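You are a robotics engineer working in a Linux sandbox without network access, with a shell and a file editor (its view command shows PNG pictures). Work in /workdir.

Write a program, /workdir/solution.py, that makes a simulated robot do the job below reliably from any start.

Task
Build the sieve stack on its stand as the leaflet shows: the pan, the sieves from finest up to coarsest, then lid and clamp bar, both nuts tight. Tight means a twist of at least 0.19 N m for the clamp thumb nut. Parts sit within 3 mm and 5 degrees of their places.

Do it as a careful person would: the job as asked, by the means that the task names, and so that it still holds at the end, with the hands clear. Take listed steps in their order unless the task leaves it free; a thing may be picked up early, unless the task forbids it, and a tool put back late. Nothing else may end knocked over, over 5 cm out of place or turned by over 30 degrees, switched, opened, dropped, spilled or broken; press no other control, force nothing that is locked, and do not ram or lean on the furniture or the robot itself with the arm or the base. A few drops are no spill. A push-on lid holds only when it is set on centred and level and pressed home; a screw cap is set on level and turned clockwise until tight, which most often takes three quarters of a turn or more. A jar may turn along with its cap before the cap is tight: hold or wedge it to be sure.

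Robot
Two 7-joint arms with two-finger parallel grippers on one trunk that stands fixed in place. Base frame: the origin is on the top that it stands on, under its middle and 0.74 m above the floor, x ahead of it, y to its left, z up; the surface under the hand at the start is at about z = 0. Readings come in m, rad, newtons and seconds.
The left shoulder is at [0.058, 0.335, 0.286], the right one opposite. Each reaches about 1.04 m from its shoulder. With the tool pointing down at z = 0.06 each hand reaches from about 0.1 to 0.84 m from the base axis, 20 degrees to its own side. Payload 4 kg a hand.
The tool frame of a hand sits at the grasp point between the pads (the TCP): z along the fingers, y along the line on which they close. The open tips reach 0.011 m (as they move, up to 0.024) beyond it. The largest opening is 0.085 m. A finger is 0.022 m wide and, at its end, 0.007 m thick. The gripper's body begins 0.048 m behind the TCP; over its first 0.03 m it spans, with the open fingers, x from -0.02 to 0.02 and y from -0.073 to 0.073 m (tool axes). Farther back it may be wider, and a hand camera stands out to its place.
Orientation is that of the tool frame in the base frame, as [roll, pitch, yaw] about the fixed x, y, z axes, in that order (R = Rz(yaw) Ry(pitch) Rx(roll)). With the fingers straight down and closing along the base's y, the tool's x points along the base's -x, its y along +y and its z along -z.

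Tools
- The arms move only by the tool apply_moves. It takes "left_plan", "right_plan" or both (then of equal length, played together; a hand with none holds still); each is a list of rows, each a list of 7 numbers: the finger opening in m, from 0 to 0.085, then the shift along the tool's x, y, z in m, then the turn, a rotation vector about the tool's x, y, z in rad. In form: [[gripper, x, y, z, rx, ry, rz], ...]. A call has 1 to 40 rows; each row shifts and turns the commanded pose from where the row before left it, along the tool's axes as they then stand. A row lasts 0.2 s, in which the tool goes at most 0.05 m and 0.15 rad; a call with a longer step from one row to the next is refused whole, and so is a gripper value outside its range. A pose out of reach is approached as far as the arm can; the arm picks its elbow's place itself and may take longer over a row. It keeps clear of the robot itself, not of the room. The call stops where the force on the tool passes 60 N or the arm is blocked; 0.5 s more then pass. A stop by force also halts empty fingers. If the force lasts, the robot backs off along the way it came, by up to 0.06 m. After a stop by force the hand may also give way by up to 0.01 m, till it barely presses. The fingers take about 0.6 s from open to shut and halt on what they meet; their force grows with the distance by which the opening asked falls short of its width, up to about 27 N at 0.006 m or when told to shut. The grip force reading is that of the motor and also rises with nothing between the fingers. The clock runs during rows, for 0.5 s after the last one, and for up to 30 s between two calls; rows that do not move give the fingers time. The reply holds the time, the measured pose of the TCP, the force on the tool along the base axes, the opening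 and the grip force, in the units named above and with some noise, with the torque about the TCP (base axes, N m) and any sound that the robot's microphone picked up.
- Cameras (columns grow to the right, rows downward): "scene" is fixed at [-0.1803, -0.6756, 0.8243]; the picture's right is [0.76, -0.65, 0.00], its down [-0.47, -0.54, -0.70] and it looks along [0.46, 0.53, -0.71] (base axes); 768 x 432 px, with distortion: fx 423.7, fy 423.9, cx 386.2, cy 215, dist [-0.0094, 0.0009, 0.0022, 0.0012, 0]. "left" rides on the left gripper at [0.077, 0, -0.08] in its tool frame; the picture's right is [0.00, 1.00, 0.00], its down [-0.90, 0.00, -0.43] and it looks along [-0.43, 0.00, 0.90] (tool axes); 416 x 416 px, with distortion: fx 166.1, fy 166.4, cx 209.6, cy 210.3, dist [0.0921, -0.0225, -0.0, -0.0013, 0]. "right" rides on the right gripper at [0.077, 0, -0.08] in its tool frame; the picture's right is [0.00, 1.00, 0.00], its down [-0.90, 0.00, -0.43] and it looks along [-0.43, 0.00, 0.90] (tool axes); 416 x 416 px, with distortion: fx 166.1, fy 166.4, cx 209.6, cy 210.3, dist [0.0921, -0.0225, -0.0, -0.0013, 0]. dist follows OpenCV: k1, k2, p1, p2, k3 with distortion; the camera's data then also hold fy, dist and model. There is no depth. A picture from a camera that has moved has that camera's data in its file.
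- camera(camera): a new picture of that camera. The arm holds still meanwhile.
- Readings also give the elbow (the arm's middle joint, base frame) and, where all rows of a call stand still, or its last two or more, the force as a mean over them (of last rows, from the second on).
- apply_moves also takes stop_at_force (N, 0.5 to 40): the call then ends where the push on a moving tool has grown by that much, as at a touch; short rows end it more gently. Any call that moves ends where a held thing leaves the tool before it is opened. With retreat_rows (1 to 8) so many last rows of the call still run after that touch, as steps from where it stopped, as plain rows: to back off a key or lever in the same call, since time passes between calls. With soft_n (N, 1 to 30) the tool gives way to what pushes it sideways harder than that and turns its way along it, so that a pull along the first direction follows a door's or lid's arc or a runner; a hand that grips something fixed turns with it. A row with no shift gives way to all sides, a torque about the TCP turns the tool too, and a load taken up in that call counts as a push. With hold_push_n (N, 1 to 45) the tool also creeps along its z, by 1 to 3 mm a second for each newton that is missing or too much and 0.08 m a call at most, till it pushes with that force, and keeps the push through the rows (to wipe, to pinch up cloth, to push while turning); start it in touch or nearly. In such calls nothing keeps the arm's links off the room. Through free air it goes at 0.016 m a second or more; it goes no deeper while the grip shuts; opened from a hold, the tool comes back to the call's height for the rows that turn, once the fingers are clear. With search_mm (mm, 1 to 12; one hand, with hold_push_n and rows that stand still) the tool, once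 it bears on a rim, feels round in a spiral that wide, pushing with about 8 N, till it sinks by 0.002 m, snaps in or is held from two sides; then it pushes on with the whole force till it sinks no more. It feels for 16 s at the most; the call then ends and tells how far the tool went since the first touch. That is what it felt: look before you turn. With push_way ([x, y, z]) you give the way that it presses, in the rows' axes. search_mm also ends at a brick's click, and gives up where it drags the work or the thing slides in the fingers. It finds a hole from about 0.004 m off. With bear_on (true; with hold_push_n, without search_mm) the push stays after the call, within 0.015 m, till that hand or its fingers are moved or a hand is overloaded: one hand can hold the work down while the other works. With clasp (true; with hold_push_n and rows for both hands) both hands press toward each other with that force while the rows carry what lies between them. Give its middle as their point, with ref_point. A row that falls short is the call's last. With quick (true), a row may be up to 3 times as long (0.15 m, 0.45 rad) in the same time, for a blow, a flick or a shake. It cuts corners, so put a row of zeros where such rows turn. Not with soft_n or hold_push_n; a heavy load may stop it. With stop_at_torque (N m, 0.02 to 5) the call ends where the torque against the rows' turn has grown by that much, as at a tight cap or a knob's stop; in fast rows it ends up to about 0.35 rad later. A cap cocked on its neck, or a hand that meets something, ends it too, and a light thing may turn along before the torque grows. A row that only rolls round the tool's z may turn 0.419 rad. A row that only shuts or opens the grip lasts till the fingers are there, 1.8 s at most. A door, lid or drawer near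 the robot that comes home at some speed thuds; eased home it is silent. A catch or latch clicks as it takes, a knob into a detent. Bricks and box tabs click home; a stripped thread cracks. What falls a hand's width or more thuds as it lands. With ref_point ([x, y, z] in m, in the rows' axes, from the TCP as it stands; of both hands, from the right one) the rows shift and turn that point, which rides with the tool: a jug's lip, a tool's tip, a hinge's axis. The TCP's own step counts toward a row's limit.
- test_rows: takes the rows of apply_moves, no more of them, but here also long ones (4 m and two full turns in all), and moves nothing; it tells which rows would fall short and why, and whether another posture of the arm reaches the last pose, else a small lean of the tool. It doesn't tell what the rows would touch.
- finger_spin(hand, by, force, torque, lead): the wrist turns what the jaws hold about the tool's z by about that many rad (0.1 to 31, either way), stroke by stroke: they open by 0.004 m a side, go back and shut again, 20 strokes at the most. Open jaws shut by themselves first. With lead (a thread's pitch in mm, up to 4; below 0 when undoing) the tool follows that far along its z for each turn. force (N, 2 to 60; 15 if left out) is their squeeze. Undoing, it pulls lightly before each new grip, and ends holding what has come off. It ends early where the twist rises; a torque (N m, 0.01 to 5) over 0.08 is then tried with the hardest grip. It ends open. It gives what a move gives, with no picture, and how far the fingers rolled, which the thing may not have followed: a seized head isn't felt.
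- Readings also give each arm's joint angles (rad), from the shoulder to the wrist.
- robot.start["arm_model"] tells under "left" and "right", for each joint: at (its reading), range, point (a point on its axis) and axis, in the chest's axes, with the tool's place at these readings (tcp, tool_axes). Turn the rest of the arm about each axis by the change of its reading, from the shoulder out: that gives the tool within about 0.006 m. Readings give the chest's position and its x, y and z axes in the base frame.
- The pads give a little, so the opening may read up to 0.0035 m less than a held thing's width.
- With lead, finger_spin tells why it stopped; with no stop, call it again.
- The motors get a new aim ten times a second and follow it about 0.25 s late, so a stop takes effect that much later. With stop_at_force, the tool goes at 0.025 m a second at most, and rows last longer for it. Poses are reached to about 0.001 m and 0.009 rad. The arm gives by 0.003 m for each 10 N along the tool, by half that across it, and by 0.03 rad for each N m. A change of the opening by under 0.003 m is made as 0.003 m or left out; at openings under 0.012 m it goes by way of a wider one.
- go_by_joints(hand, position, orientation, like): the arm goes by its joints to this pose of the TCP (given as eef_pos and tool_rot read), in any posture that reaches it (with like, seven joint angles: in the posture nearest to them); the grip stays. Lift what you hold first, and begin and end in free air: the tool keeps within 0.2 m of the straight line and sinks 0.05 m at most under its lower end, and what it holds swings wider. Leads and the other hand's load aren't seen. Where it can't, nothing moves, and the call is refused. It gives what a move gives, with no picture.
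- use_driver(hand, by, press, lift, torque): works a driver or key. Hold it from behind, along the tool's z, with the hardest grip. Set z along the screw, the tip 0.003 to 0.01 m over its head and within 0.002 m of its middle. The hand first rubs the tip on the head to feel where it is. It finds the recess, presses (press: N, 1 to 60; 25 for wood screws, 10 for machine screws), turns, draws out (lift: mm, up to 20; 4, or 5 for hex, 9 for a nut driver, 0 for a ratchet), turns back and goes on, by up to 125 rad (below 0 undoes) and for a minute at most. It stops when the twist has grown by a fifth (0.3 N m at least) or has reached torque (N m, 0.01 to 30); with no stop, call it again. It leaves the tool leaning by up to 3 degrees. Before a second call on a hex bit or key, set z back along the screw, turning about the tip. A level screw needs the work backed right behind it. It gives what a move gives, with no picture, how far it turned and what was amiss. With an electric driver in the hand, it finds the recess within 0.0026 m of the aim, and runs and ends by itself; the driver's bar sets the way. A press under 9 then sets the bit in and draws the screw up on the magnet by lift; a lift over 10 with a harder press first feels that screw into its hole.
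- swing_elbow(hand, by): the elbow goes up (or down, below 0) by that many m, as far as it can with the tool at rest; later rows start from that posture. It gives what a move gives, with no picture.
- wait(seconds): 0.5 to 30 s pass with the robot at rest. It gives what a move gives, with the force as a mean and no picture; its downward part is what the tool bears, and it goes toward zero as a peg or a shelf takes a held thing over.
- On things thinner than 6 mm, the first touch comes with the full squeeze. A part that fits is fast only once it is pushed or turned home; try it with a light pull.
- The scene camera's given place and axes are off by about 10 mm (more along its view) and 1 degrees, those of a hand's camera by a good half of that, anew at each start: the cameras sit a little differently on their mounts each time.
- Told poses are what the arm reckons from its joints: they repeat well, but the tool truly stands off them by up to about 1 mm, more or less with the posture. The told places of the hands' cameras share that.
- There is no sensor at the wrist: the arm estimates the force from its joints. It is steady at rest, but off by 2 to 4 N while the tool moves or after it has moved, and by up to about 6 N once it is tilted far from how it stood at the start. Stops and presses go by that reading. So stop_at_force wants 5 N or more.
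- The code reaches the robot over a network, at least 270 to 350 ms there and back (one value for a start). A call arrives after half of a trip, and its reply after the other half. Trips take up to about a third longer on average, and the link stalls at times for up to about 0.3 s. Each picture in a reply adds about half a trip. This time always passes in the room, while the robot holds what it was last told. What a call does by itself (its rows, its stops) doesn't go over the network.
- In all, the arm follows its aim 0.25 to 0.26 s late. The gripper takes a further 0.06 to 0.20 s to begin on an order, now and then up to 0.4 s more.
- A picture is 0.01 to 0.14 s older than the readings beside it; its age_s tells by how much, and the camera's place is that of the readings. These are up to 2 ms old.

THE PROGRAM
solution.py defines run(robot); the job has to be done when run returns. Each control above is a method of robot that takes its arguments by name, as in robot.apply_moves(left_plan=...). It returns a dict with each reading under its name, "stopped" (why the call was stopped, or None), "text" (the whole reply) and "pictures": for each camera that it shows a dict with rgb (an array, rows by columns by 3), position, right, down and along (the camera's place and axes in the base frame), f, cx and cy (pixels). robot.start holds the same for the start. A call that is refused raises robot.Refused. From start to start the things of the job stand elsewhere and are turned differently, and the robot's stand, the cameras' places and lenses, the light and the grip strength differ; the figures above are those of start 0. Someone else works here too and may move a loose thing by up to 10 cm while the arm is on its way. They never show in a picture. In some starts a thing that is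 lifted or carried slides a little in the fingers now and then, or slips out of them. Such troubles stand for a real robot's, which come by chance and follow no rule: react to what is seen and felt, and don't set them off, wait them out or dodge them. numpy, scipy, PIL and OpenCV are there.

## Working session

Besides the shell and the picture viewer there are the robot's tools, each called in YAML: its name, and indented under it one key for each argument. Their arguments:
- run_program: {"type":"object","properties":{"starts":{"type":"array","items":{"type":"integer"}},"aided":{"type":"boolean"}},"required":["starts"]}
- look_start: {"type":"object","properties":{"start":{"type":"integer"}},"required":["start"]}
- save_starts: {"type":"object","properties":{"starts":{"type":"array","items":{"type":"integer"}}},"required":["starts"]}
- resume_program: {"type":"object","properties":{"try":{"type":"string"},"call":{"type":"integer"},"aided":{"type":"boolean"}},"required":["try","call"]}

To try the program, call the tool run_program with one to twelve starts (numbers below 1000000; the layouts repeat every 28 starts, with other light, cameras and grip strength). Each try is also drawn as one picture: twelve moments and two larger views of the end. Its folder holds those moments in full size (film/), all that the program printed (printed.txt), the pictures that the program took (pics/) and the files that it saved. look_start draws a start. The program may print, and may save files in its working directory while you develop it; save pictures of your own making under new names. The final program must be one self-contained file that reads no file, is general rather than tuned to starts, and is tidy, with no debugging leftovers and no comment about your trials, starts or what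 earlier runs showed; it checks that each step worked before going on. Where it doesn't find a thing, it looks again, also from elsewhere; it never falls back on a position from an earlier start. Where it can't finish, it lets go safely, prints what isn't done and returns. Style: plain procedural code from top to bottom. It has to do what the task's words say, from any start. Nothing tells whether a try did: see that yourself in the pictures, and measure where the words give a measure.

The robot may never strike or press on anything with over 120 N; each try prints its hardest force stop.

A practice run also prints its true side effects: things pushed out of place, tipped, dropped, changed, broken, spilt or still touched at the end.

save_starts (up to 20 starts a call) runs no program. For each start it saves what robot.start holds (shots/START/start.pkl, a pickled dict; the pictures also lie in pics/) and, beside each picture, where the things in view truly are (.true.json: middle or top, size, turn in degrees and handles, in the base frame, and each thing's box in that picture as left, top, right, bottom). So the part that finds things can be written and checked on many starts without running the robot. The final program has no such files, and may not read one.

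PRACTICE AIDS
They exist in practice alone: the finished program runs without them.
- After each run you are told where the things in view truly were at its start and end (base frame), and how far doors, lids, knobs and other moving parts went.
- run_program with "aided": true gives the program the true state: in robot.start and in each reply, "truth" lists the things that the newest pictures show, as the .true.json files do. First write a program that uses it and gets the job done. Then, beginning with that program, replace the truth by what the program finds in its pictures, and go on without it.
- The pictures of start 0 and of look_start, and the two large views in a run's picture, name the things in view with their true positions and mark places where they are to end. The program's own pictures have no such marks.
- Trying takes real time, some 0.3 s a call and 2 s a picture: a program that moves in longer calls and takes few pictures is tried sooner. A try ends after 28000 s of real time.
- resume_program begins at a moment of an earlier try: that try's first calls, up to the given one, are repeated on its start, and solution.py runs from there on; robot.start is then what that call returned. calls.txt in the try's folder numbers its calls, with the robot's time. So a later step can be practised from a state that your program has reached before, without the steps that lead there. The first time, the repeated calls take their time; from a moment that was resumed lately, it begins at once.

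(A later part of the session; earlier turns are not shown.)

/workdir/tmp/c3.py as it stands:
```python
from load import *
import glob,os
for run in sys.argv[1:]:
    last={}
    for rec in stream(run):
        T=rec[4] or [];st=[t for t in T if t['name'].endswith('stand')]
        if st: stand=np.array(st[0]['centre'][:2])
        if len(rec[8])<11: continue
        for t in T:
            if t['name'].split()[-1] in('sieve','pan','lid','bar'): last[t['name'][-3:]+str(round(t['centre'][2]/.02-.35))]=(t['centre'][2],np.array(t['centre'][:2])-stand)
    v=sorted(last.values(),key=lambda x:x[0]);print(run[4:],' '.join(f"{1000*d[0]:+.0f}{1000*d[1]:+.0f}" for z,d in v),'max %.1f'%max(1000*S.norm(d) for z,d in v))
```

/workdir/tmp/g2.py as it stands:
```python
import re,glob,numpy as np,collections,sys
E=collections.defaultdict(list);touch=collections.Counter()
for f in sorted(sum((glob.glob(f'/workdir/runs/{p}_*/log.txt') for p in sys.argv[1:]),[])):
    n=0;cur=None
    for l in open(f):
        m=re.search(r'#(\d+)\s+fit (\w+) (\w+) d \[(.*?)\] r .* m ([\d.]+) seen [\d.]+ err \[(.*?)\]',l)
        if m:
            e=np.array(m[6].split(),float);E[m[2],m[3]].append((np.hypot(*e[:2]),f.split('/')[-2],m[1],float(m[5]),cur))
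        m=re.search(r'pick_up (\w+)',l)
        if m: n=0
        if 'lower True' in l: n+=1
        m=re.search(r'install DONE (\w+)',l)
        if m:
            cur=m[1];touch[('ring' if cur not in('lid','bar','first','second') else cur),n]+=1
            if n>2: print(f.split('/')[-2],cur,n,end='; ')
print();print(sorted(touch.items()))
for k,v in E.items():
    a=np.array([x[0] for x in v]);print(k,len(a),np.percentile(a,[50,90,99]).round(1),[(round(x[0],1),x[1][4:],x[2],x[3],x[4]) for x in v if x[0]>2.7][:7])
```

run_program:
  starts: [118,125,126,101,124,157,132,139]
  aided: true

```text
start 118: the program ran to its end; ended at 1598 s after 756 calls; force stops 0; side effects: none; picture: runs/034_start118/film.png
truly, at the start (base frame, m): sieve stand middle [0.417, -0.008, 0.117], turned -84.0 degrees; receiver pan middle [0.247, -0.503, 0.014], turned 37.0 degrees; small test sieve middle [0.25, 0.178, 0.014], turned -90.0 degrees; small test sieve middle [0.43, -0.403, 0.014], turned -115.0 degrees; small test sieve middle [0.236, 0.329, 0.014], turned -101.0 degrees; small test sieve middle [0.106, -0.118, 0.014], turned 13.0 degrees; small test sieve middle [0.47, 0.311, 0.014], turned -84.0 degrees; small test sieve middle [0.26, -0.327, 0.014], turned 157.0 degrees; small test sieve middle [0.39, 0.178, 0.014], turned -90.0 degrees; small test sieve middle [0.417, -0.238, 0.014], turned -108.0 degrees; sieve lid middle [0.324, 0.491, 0.016], turned -138.0 degrees; clamp bar middle [0.284, 0.002, 0.006], turned -85.0 degrees; clamp thumb nut middle [0.097, 0.117, 0.008], turned -177.0 degrees; clamp thumb nut middle [0.178, 0.038, 0.008], turned 63.0 degrees; leaflet middle [0.668, -0.281, 0.133], turned -95.0 degrees
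truly, at the end (base frame, m): sieve stand middle [0.417, -0.008, 0.117], turned -84.0 degrees; small test sieve middle [0.419, -0.009, 0.047], turned -140.0 degrees; small test sieve middle [0.418, -0.008, 0.067], turned -23.0 degrees; small test sieve middle [0.418, -0.008, 0.087], turned -76.0 degrees; small test sieve middle [0.418, -0.008, 0.107], turned 164.0 degrees; small test sieve middle [0.418, -0.008, 0.127], turned 17.0 degrees; small test sieve middle [0.418, -0.008, 0.147], turned 156.0 degrees; small test sieve middle [0.418, -0.008, 0.167], turned -136.0 degrees; small test sieve middle [0.417, -0.008, 0.187], turned -80.0 degrees; sieve lid middle [0.418, -0.009, 0.209], turned 146.0 degrees; clamp bar middle [0.417, -0.008, 0.208], turned -84.0 degrees; clamp thumb nut middle [0.408, 0.079, 0.222], turned -80.0 degrees
the red isn't where it was seen; trying again
the lid slipped out of the fingers; trying again
The stack is built and both nuts are tight.

start 125: the program ran to its end; ended at 1608 s after 701 calls; force stops 0; side effects: none; picture: runs/034_start125/film.png
truly, at the start (base frame, m): sieve stand middle [0.413, -0.215, 0.117], turned -90.0 degrees; receiver pan middle [0.188, -0.726, 0.014], turned -73.0 degrees; small test sieve middle [0.126, -0.102, 0.014], turned 153.0 degrees; small test sieve middle [0.436, -0.57, 0.014], turned -66.0 degrees; small test sieve middle [0.153, 0.079, 0.014], turned 110.0 degrees; small test sieve middle [0.197, -0.434, 0.014], turned 97.0 degrees; small test sieve middle [0.39, 0.244, 0.014], turned -91.0 degrees; small test sieve middle [0.282, -0.575, 0.014], turned -103.0 degrees; small test sieve middle [0.503, 0.043, 0.014], turned -155.0 degrees; small test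 sieve middle [0.443, -0.395, 0.014], turned -89.0 degrees; sieve lid middle [0.221, 0.267, 0.016], turned -48.0 degrees; clamp bar middle [0.293, -0.289, 0.006], turned -89.0 degrees; clamp thumb nut middle [0.2, -0.317, 0.008], turned -66.0 degrees; clamp thumb nut middle [0.124, -0.215, 0.008], turned -61.0 degrees; leaflet middle [0.629, -0.384, 0.133], turned -91.0 degrees
truly, at the end (base frame, m): sieve stand middle [0.413, -0.215, 0.117], turned -90.0 degrees; receiver pan middle [0.413, -0.215, 0.027], turned 77.0 degrees; small test sieve middle [0.412, -0.215, 0.047], turned -53.0 degrees; small test sieve middle [0.413, -0.215, 0.067], turned 6.0 degrees; small test sieve middle [0.414, -0.214, 0.087], turned -52.0 degrees; small test sieve middle [0.413, -0.214, 0.107], turned -17.0 degrees; small test sieve middle [0.413, -0.214, 0.127], turned -109.0 degrees; small test sieve middle [0.413, -0.215, 0.147], turned 47.0 degrees; small test sieve middle [0.414, -0.214, 0.167], turned -147.0 degrees; small test sieve middle [0.413, -0.214, 0.187], turned -112.0 degrees; sieve lid middle [0.413, -0.214, 0.209], turned -108.0 degrees; clamp bar middle [0.413, -0.215, 0.208], turned -90.0 degrees; clamp thumb nut middle [0.413, -0.127, 0.222], turned 155.0 degrees; clamp thumb nut middle [0.412, -0.303, 0.222], turned -40.0 degrees
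The stack is built and both nuts are tight.

start 126: the program ran to its end; ended at 1706 s after 790 calls; force stops 0; side effects: none; picture: runs/034_start126/film.png
truly, at the start (base frame, m): sieve stand middle [0.45, 0.222, 0.117], turned 2.0 degrees; receiver pan middle [0.416, -0.336, 0.014], turned -2.0 degrees; small test sieve middle [0.238, 0.297, 0.014], turned -178.0 degrees; small test sieve middle [0.42, -0.172, 0.014], turned 174.0 degrees; small test sieve middle [0.137, 0.563, 0.014], turned -108.0 degrees; small test sieve middle [0.244, 0.017, 0.014], turned -106.0 degrees; small test sieve middle [0.5, 0.546, 0.014], turned -76.0 degrees; small test sieve middle [0.262, -0.175, 0.014], turned -121.0 degrees; small test sieve middle [0.376, 0.367, 0.014], turned -92.0 degrees; small test sieve middle [0.467, 0.071, 0.014], turned -93.0 degrees; sieve lid middle [0.284, 0.662, 0.016], turned -3.0 degrees; clamp bar middle [0.111, -0.039, 0.006], turned 77.0 degrees; clamp thumb nut middle [0.265, 0.157, 0.008], turned -33.0 degrees; clamp thumb nut middle [0.176, 0.148, 0.008], turned 146.0 degrees; leaflet middle [0.643, -0.129, 0.133], turned -92.0 degrees
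truly, at the end (base frame, m): sieve stand middle [0.45, 0.222, 0.117], turned 2.0 degrees; receiver pan middle [0.45, 0.222, 0.027], turned -99.0 degrees; small test sieve middle [0.451, 0.222, 0.047], turned 98.0 degrees; small test sieve middle [0.451, 0.222, 0.067], turned 180.0 degrees; small test sieve middle [0.45, 0.222, 0.087], turned -85.0 degrees; small test sieve middle [0.45, 0.223, 0.107], turned -47.0 degrees; small test sieve middle [0.45, 0.222, 0.127], turned -99.0 degrees; small test sieve middle [0.45, 0.222, 0.147], turned -60.0 degrees; small test sieve middle [0.45, 0.222, 0.167], turned -71.0 degrees; small test sieve middle [0.45, 0.222, 0.187], turned -67.0 degrees; sieve lid middle [0.45, 0.222, 0.209], turned -75.0 degrees; clamp bar middle [0.451, 0.222, 0.208], turned -177.0 degrees; clamp thumb nut middle [0.538, 0.226, 0.222], turned -143.0 degrees; clamp thumb nut middle [0.362, 0.218, 0.222], turned 45.0 degrees
the pan isn't where it was seen; trying again
The stack is built and both nuts are tight.

start 101: the program ran to its end; ended at 1992 s after 874 calls; force stops 0; side effects: none; picture: runs/034_start101/film.png
truly, at the start (base frame, m): sieve stand middle [0.397, -0.059, 0.117], turned -94.0 degrees; receiver pan middle [0.172, -0.556, 0.014], turned -56.0 degrees; small test sieve middle [0.238, 0.166, 0.014], turned 58.0 degrees; small test sieve middle [0.443, -0.405, 0.014], turned -85.0 degrees; small test sieve middle [0.197, 0.345, 0.014], turned -84.0 degrees; small test sieve middle [0.091, -0.197, 0.014], turned -9.0 degrees; small test sieve middle [0.529, 0.276, 0.014], turned 151.0 degrees; small test sieve middle [0.258, -0.371, 0.014], turned -93.0 degrees; small test sieve middle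 [0.395, 0.126, 0.014], turned -89.0 degrees; small test sieve middle [0.413, -0.253, 0.014], turned -107.0 degrees; sieve lid middle [0.417, 0.449, 0.016], turned 156.0 degrees; clamp bar middle [0.262, -0.041, 0.006], turned -83.0 degrees; clamp thumb nut middle [0.14, 0.027, 0.008], turned -109.0 degrees; clamp thumb nut middle [0.239, -0.183, 0.008], turned -67.0 degrees; leaflet middle [0.66, -0.34, 0.133], turned -97.0 degrees
truly, at the end (base frame, m): sieve stand middle [0.397, -0.059, 0.117], turned -94.0 degrees; small test sieve middle [0.398, -0.058, 0.167], turned -129.0 degrees; small test sieve middle [0.397, -0.058, 0.187], turned -117.0 degrees; sieve lid middle [0.398, -0.058, 0.209], turned 93.0 degrees; clamp bar middle [0.397, -0.058, 0.208], turned -94.0 degrees; clamp thumb nut middle [0.404, 0.029, 0.222], turned 72.0 degrees; clamp thumb nut middle [0.391, -0.147, 0.222], turned -132.0 degrees
the purple isn't where it was seen; trying again
the yellow slipped out of the fingers; trying again
The stack is built and both nuts are tight.

start 124: the program ran to its end; ended at 1611 s after 719 calls; force stops 0; side effects: none; picture: runs/034_start124/film.png
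truly, at the start (base frame, m): sieve stand middle [0.407, -0.009, 0.117], turned -93.0 degrees; receiver pan middle [0.177, -0.5, 0.014], turned -156.0 degrees; small test sieve middle [0.132, 0.138, 0.014], turned 166.0 degrees; small test sieve middle [0.419, -0.354, 0.014], turned -111.0 degrees; small test sieve middle [0.195, 0.305, 0.014], turned -92.0 degrees; small test sieve middle [0.071, -0.181, 0.014], turned 87.0 degrees; small test sieve middle [0.468, 0.442, 0.014], turned 115.0 degrees; small test sieve middle [0.269, -0.35, 0.014], turned -92.0 degrees; small test sieve middle [0.479, 0.209, 0.014], turned -99.0 degrees; small test sieve middle [0.403, -0.206, 0.014], turned -84.0 degrees; sieve lid middle [0.2, 0.46, 0.016], turned 129.0 degrees; clamp bar middle [0.27, -0.064, 0.006], turned -80.0 degrees; clamp thumb nut middle [0.275, 0.2, 0.008], turned -58.0 degrees; clamp thumb nut middle [0.17, -0.313, 0.008], turned -147.0 degrees; leaflet middle [0.65, -0.201, 0.133], turned -82.0 degrees
truly, at the end (base frame, m): sieve stand middle [0.407, -0.009, 0.117], turned -93.0 degrees; receiver pan middle [0.407, -0.01, 0.027], turned -137.0 degrees; small test sieve middle [0.407, -0.009, 0.047], turned 160.0 degrees; small test sieve middle [0.407, -0.008, 0.067], turned 18.0 degrees; small test sieve middle [0.408, -0.009, 0.087], turned 173.0 degrees; small test sieve middle [0.408, -0.009, 0.107], turned 179.0 degrees; small test sieve middle [0.408, -0.009, 0.127], turned -4.0 degrees; small test sieve middle [0.408, -0.009, 0.147], turned -49.0 degrees; small test sieve middle [0.408, -0.008, 0.167], turned -152.0 degrees; small test sieve middle [0.408, -0.009, 0.187], turned -92.0 degrees; sieve lid middle [0.408, -0.009, 0.209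], turned 156.0 degrees; clamp bar middle [0.407, -0.009, 0.208], turned -92.0 degrees; clamp thumb nut middle [0.403, -0.097, 0.222], turned 178.0 degrees; clamp thumb nut middle [0.412, 0.079, 0.222], turned 34.0 degrees
The stack is built and both nuts are tight.

start 157: the program ran to its end; ended at 1809 s after 775 calls; force stops 0; side effects: none; picture: runs/034_start157/film.png
truly, at the start (base frame, m): sieve stand middle [0.397, -0.059, 0.117], turned -94.0 degrees; receiver pan middle [0.171, -0.556, 0.014], turned -56.0 degrees; small test sieve middle [0.238, 0.166, 0.014], turned 58.0 degrees; small test sieve middle [0.443, -0.405, 0.014], turned -85.0 degrees; small test sieve middle [0.198, 0.345, 0.014], turned -84.0 degrees; small test sieve middle [0.091, -0.197, 0.014], turned -9.0 degrees; small test sieve middle [0.529, 0.276, 0.014], turned 151.0 degrees; small test sieve middle [0.257, -0.371, 0.014], turned -93.0 degrees; small test sieve middle [0.395, 0.126, 0.014], turned -89.0 degrees; small test sieve middle [0.412, -0.253, 0.014], turned -107.0 degrees; sieve lid middle [0.417, 0.449, 0.016], turned 156.0 degrees; clamp bar middle [0.262, -0.041, 0.006], turned -83.0 degrees; clamp thumb nut middle [0.14, 0.027, 0.008], turned -109.0 degrees; clamp thumb nut middle [0.239, -0.183, 0.008], turned -67.0 degrees; leaflet middle [0.66, -0.34, 0.133], turned -97.0 degrees
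truly, at the end (base frame, m): sieve stand middle [0.397, -0.059, 0.117], turned -94.0 degrees; receiver pan middle [0.398, -0.06, 0.027], turned -37.0 degrees; small test sieve middle [0.398, -0.059, 0.047], turned 74.0 degrees; small test sieve middle [0.398, -0.058, 0.067], turned 21.0 degrees; small test sieve middle [0.398, -0.059, 0.087], turned -69.0 degrees; small test sieve middle [0.398, -0.058, 0.107], turned -31.0 degrees; small test sieve middle [0.398, -0.058, 0.127], turned 64.0 degrees; small test sieve middle [0.398, -0.058, 0.147], turned -134.0 degrees; small test sieve middle [0.398, -0.059, 0.167], turned -130.0 degrees; small test sieve middle [0.398, -0.059, 0.187], turned -120.0 degrees; sieve lid middle [0.397, -0.059, 0.209], turned 92.0 degrees; clamp bar middle [0.398, -0.059, 0.208], turned -94.0 degrees; clamp thumb nut middle [0.404, 0.029, 0.222], turned 4.0 degrees; clamp thumb nut middle [0.391, -0.147, 0.222], turned -139.0 degrees
the green slipped out of the fingers; trying again
The stack is built and both nuts are tight.

start 132: the program ran to its end; ended at 1694 s after 812 calls; force stops 0; side effects: none; picture: runs/034_start132/film.png
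truly, at the start (base frame, m): sieve stand middle [0.421, 0.016, 0.117], turned 81.0 degrees; receiver pan middle [0.385, -0.495, 0.014], turned -154.0 degrees; small test sieve middle [0.25, 0.178, 0.014], turned -90.0 degrees; small test sieve middle [0.427, -0.345, 0.014], turned -88.0 degrees; small test sieve middle [0.229, 0.372, 0.014], turned -29.0 degrees; small test sieve middle [0.117, -0.158, 0.014], turned 95.0 degrees; small test sieve middle [0.418, 0.384, 0.014], turned 98.0 degrees; small test sieve middle [0.274, -0.287, 0.014], turned 165.0 degrees; small test sieve middle [0.473, 0.223, 0.014], turned -19.0 degrees; small test sieve middle [0.413, -0.192, 0.014], turned 1.0 degrees; sieve lid middle [0.348, 0.53, 0.016], turned -109.0 degrees; clamp bar middle [0.293, -0.004, 0.006], turned -94.0 degrees; clamp thumb nut middle [0.111, 0.138, 0.008], turned 151.0 degrees; clamp thumb nut middle [0.14, -0.051, 0.008], turned -175.0 degrees; leaflet middle [0.641, -0.339, 0.133], turned -87.0 degrees
truly, at the end (base frame, m): sieve stand middle [0.421, 0.016, 0.117], turned 81.0 degrees; receiver pan middle [0.421, 0.016, 0.027], turned -22.0 degrees; small test sieve middle [0.422, 0.016, 0.047], turned -97.0 degrees; small test sieve middle [0.421, 0.016, 0.067], turned -2.0 degrees; small test sieve middle [0.421, 0.016, 0.087], turned -4.0 degrees; small test sieve middle [0.421, 0.016, 0.107], turned 83.0 degrees; small test sieve middle [0.421, 0.017, 0.127], turned -9.0 degrees; small test sieve middle [0.422, 0.016, 0.147], turned 149.0 degrees; small test sieve middle [0.421, 0.017, 0.167], turned -81.0 degrees; small test sieve middle [0.421, 0.017, 0.187], turned 0.0 degrees; sieve lid middle [0.421, 0.017, 0.209], turned -103.0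 degrees; clamp bar middle [0.421, 0.016, 0.208], turned 81.0 degrees; clamp thumb nut middle [0.407, -0.071, 0.222], turned 8.0 degrees; clamp thumb nut middle [0.436, 0.103, 0.222], turned 52.0 degrees
the blue slipped out of the fingers; trying again
the white slipped out of the fingers; trying again
The stack is built and both nuts are tight.

start 139: the program ran to its end; ended at 2006 s after 859 calls; force stops 0; side effects: none; picture: runs/034_start139/film.png
truly, at the start (base frame, m): sieve stand middle [0.353, 0.069, 0.117], turned -3.0 degrees; receiver pan middle [0.836, -0.153, 0.014], turned 54.0 degrees; small test sieve middle [0.172, -0.1, 0.014], turned 0.0 degrees; small test sieve middle [0.689, 0.102, 0.014], turned -85.0 degrees; small test sieve middle [0.045, -0.137, 0.014], turned -3.0 degrees; small test sieve middle [0.531, -0.162, 0.014], turned 19.0 degrees; small test sieve middle [0.116, 0.178, 0.014], turned -104.0 degrees; small test sieve middle [0.673, -0.156, 0.014], turned -5.0 degrees; small test sieve middle [0.149, 0.032, 0.014], turned 1.0 degrees; small test sieve middle [0.544, 0.022, 0.014], turned -5.0 degrees; sieve lid middle [-0.141, 0.034, 0.016], turned 94.0 degrees; clamp bar middle [0.353, -0.044, 0.006], turned 0.0 degrees; clamp thumb nut middle [0.393, -0.155, 0.008], turned 122.0 degrees; clamp thumb nut middle [0.282, -0.144, 0.008], turned -102.0 degrees; leaflet middle [0.648, 0.299, 0.133], turned -2.0 degrees
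truly, at the end (base frame, m): sieve stand middle [0.353, 0.069, 0.117], turned -3.0 degrees; receiver pan middle [0.353, 0.069, 0.027], turned 174.0 degrees; small test sieve middle [0.353, 0.07, 0.047], turned -93.0 degrees; small test sieve middle [0.353, 0.07, 0.067], turned 163.0 degrees; small test sieve middle [0.353, 0.069, 0.087], turned 95.0 degrees; small test sieve middle [0.353, 0.069, 0.107], turned 78.0 degrees; small test sieve middle [0.353, 0.07, 0.127], turned 167.0 degrees; small test sieve middle [0.352, 0.07, 0.147], turned 3.0 degrees; small test sieve middle [0.352, 0.07, 0.167], turned -143.0 degrees; small test sieve middle [0.352, 0.07, 0.187], turned -15.0 degrees; sieve lid middle [0.353, 0.069, 0.209], turned -176.0 degrees; clamp bar middle [0.353, 0.069, 0.208], turned -3.0 degrees; clamp thumb nut middle [0.265, 0.075, 0.222], turned 48.0 degrees; clamp thumb nut middle [0.441, 0.064, 0.222], turned 88.0 degrees
the black slipped out of the fingers; trying again
the lid slipped out of the fingers; trying again
the bar slipped out of the fingers; trying again
The stack is built and both nuts are tight.
```

```bash
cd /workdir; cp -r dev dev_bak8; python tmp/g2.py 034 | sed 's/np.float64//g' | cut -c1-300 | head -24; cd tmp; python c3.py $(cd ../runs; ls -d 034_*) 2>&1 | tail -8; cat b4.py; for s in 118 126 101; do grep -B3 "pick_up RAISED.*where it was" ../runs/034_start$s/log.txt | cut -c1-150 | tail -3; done
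```

```text
034_start101 second 8; 034_start126 second 7; 034_start132 first 4; 034_start132 second 7; 
[(('bar', 1), 7), (('bar', 2), 1), (('first', 1), 5), (('first', 2), 2), (('first', 4), 1), (('lid', 1), 8), (('ring', 1), 72), (('second', 1), 2), (('second', 2), 3), (('second', 7), 2), (('second', 8), 1)]
('find_top', 'stand') 17 [0.9 1.5 1.6] []
('find_rod', 'rod') 222 [1.1 1.9 2.2] []
('track', 'ring') 163 [ 0.8  1.6 70.5] [((55.4), 'start101', '138', 0.05, 'pan'), ((51.8), 'start101', '138', 0.07, 'pan'), ((23.3), 'start118', '399', 0.52, 'white'), ((32.0), 'start118', '399', 0.66, 'white'), ((102.4), 'start126', '93', 0.1, None), ((95.1), 'start126', '93', 0.17, None)]
('take_hold', 'ring') 77 [0.7 1.2 1.6] []
('check_seat', 'ring') 72 [0.7 1.3 1.7] []
('find_top', 'ring') 154 [0.9 1.9 2.4] [((4.4), 'start125', '254', 0.88, 'blue')]
('track', 'lid') 26 [0.7 1.5 2. ] []
('take_hold', 'lid') 13 [0.9 1.3 2.1] []
('check_seat', 'lid') 11 [1.2 1.3 1.3] []
('find_top', 'lid') 12 [0.9 1.5 1.6] []
('track', 'bar') 22 [0.8 1.5 1.5] []
('take_hold', 'bar') 11 [0.7 1.5 1.6] []
('check_seat', 'bar') 8 [0.8 1.4 1.5] []
('track', 'nut') 32 [1.  1.7 1.9] []
('take_hold', 'nut') 16 [0.7 1.5 1.8] []
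('find_top', 'bar') 16 [0.7 1.5 1.9] []
('check_seat', 'nut') 16 [1.  1.7 2.4] []
('over_nut', 'nut') 101 [0.9 1.7 1.9] []
('turn_nut', 'nut') 101 [1.  1.7 2. ] []
start101 +1+0 +1+0 +1+1 +1+0 +1+0 +1+1 +1+1 +1+1 +0+1 +0+1 +1+1 max 1.4
start118 +1-1 +2-1 +1+0 +1+0 +1+0 +1+0 +1+0 +1+0 +0+0 +0+0 +1-1 max 2.2
start124 +0-1 +0+0 +0+1 +1+0 +1+0 +1+0 +1+0 +1+1 +1+0 +0+0 +1+0 max 1.4
start125 +0+0 -1+0 +0+0 +1+1 +0+1 +0+1 +0+0 +1+1 +0+1 +0+0 +0+1 max 1.4
start126 +0+0 +1+0 +1+0 +0+0 +0+1 +0+0 +0+0 +0+0 +0+0 +1+0 +0+0 max 1.0
start132 +0+0 +1+0 +0+0 +0+0 +0+0 +0+1 +1+0 +0+1 +0+1 +0+0 +0+1 max 1.0
start139 +0+0 +0+1 +0+1 +0+0 +0+0 +0+1 -1+1 -1+1 -1+1 +0+0 +0+0 max 1.4
start157 +1-1 +1+0 +1+1 +1+0 +1+1 +1+1 +1+1 +1+0 +1+0 +1+0 +0+0 max 1.4
from load import *
import re
for run in sys.argv[1:]:
    L=open(f'../runs/{run}/log.txt').read().split('\n')
    sp={int(re.search(r'#(\d+)',l)[1]):l for l in L if 'spin {' in l}
    prev=None;first=True
    for rec in stream(run):
        call,hand,rd,p,truth=rec[:5]
        if call<min(sp)-3: continue
        pos=np.array(rd[hand+'_eef_pos']);T=[t for t in truth if t['name'].endswith('nut')]
        t=min(T,key=lambda t:S.norm(np.array(t['centre'])-pos))
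        if first: print(t);first=False
        if call-1 in sp:
            l=sp[call-1];rolled=float(re.search(r"rolled': ([\d.]+)",l)[1]);st=re.search(r"strokes': (\d+)",l)[1]
            d=np.radians(prev['yaw']-t['yaw'])%(2*np.pi)
            print(run[4:],call,'nut',t['centre'],f"rolled {rolled:.2f} ({rolled%(2*np.pi):.2f}) turned mod {d:.2f} strokes {st}",'TORQUE' if 'torque asked' in l else '','q7',rd[hand+'_joint angles'][6],'hand-nut',((pos-t['centre'])*1000).round(1),'w',rd[hand+'_gripper_width'],'rot',np.round(rd[hand+'_tool_rot'],2))
        prev=t
  682.1 #399    fit track ring d [-25.  -13.7   0. ] r [0. 0. 0.] m 0.52 seen 0.67 err [20.7 10.8 -0.5] tilt 0
  682.1 #399    fit track ring d [-15.7 -12.7   4.1] r [-0.136 -0.088 -0.014] m 0.66 seen 0.64 err [28.9 13.7  3.4] tilt 0
  682.1 #399 pick_up RAISED the red isn't where it was seen
  248.8 #93    fit track ring d [19.9 -8.5  0. ] r [0. 0. 0.] m 0.10 seen 0.75 err [ 96.5 -34.4  -0.5] tilt 0
  248.8 #93    fit track ring d [11.7 -2.9  6.8] r [ 0.079  0.143 -0.008] m 0.17 seen 0.76 err [ 90.2 -30.    6.1] tilt 0
  248.8 #93 pick_up RAISED the pan isn't where it was seen
  305.1 #138    fit track ring d [ 5.1 12.4  0. ] r [0. 0. 0.] m 0.05 seen 0.84 err [ 13.8 -53.7  -0.5] tilt 0
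  305.1 #138    fit track ring d [ 0.7 14.3 -1.5] r [-0.055 -0.001  0.001] m 0.07 seen 0.83 err [  9.3 -51.   -2. ] tilt 0
  305.1 #138 pick_up RAISED the purple isn't where it was seen
```

```bash
cd /workdir; ls; cat build.sh; diff -r dev dev_bak8 | head
```

```text
build.sh
dev
dev_bak3
dev_bak4
dev_bak5
dev_bak6
dev_bak7
dev_bak8
log.txt
pics
runs
shots
solution.py
start0
tmp
views.pkl
#!/bin/bash
cd /workdir; cat dev/p1_model.py dev/p2_see.py dev/p3_find.py dev/p4_grasp.py dev/p5_task.py > tmp/clean.py
if [ "$1" = final ]; then cp tmp/clean.py solution.py; else cat tmp/clean.py dev/aid.py $2 > solution.py; fi
python -m pyflakes tmp/clean.py 2>/dev/null; wc -l tmp/clean.py
```

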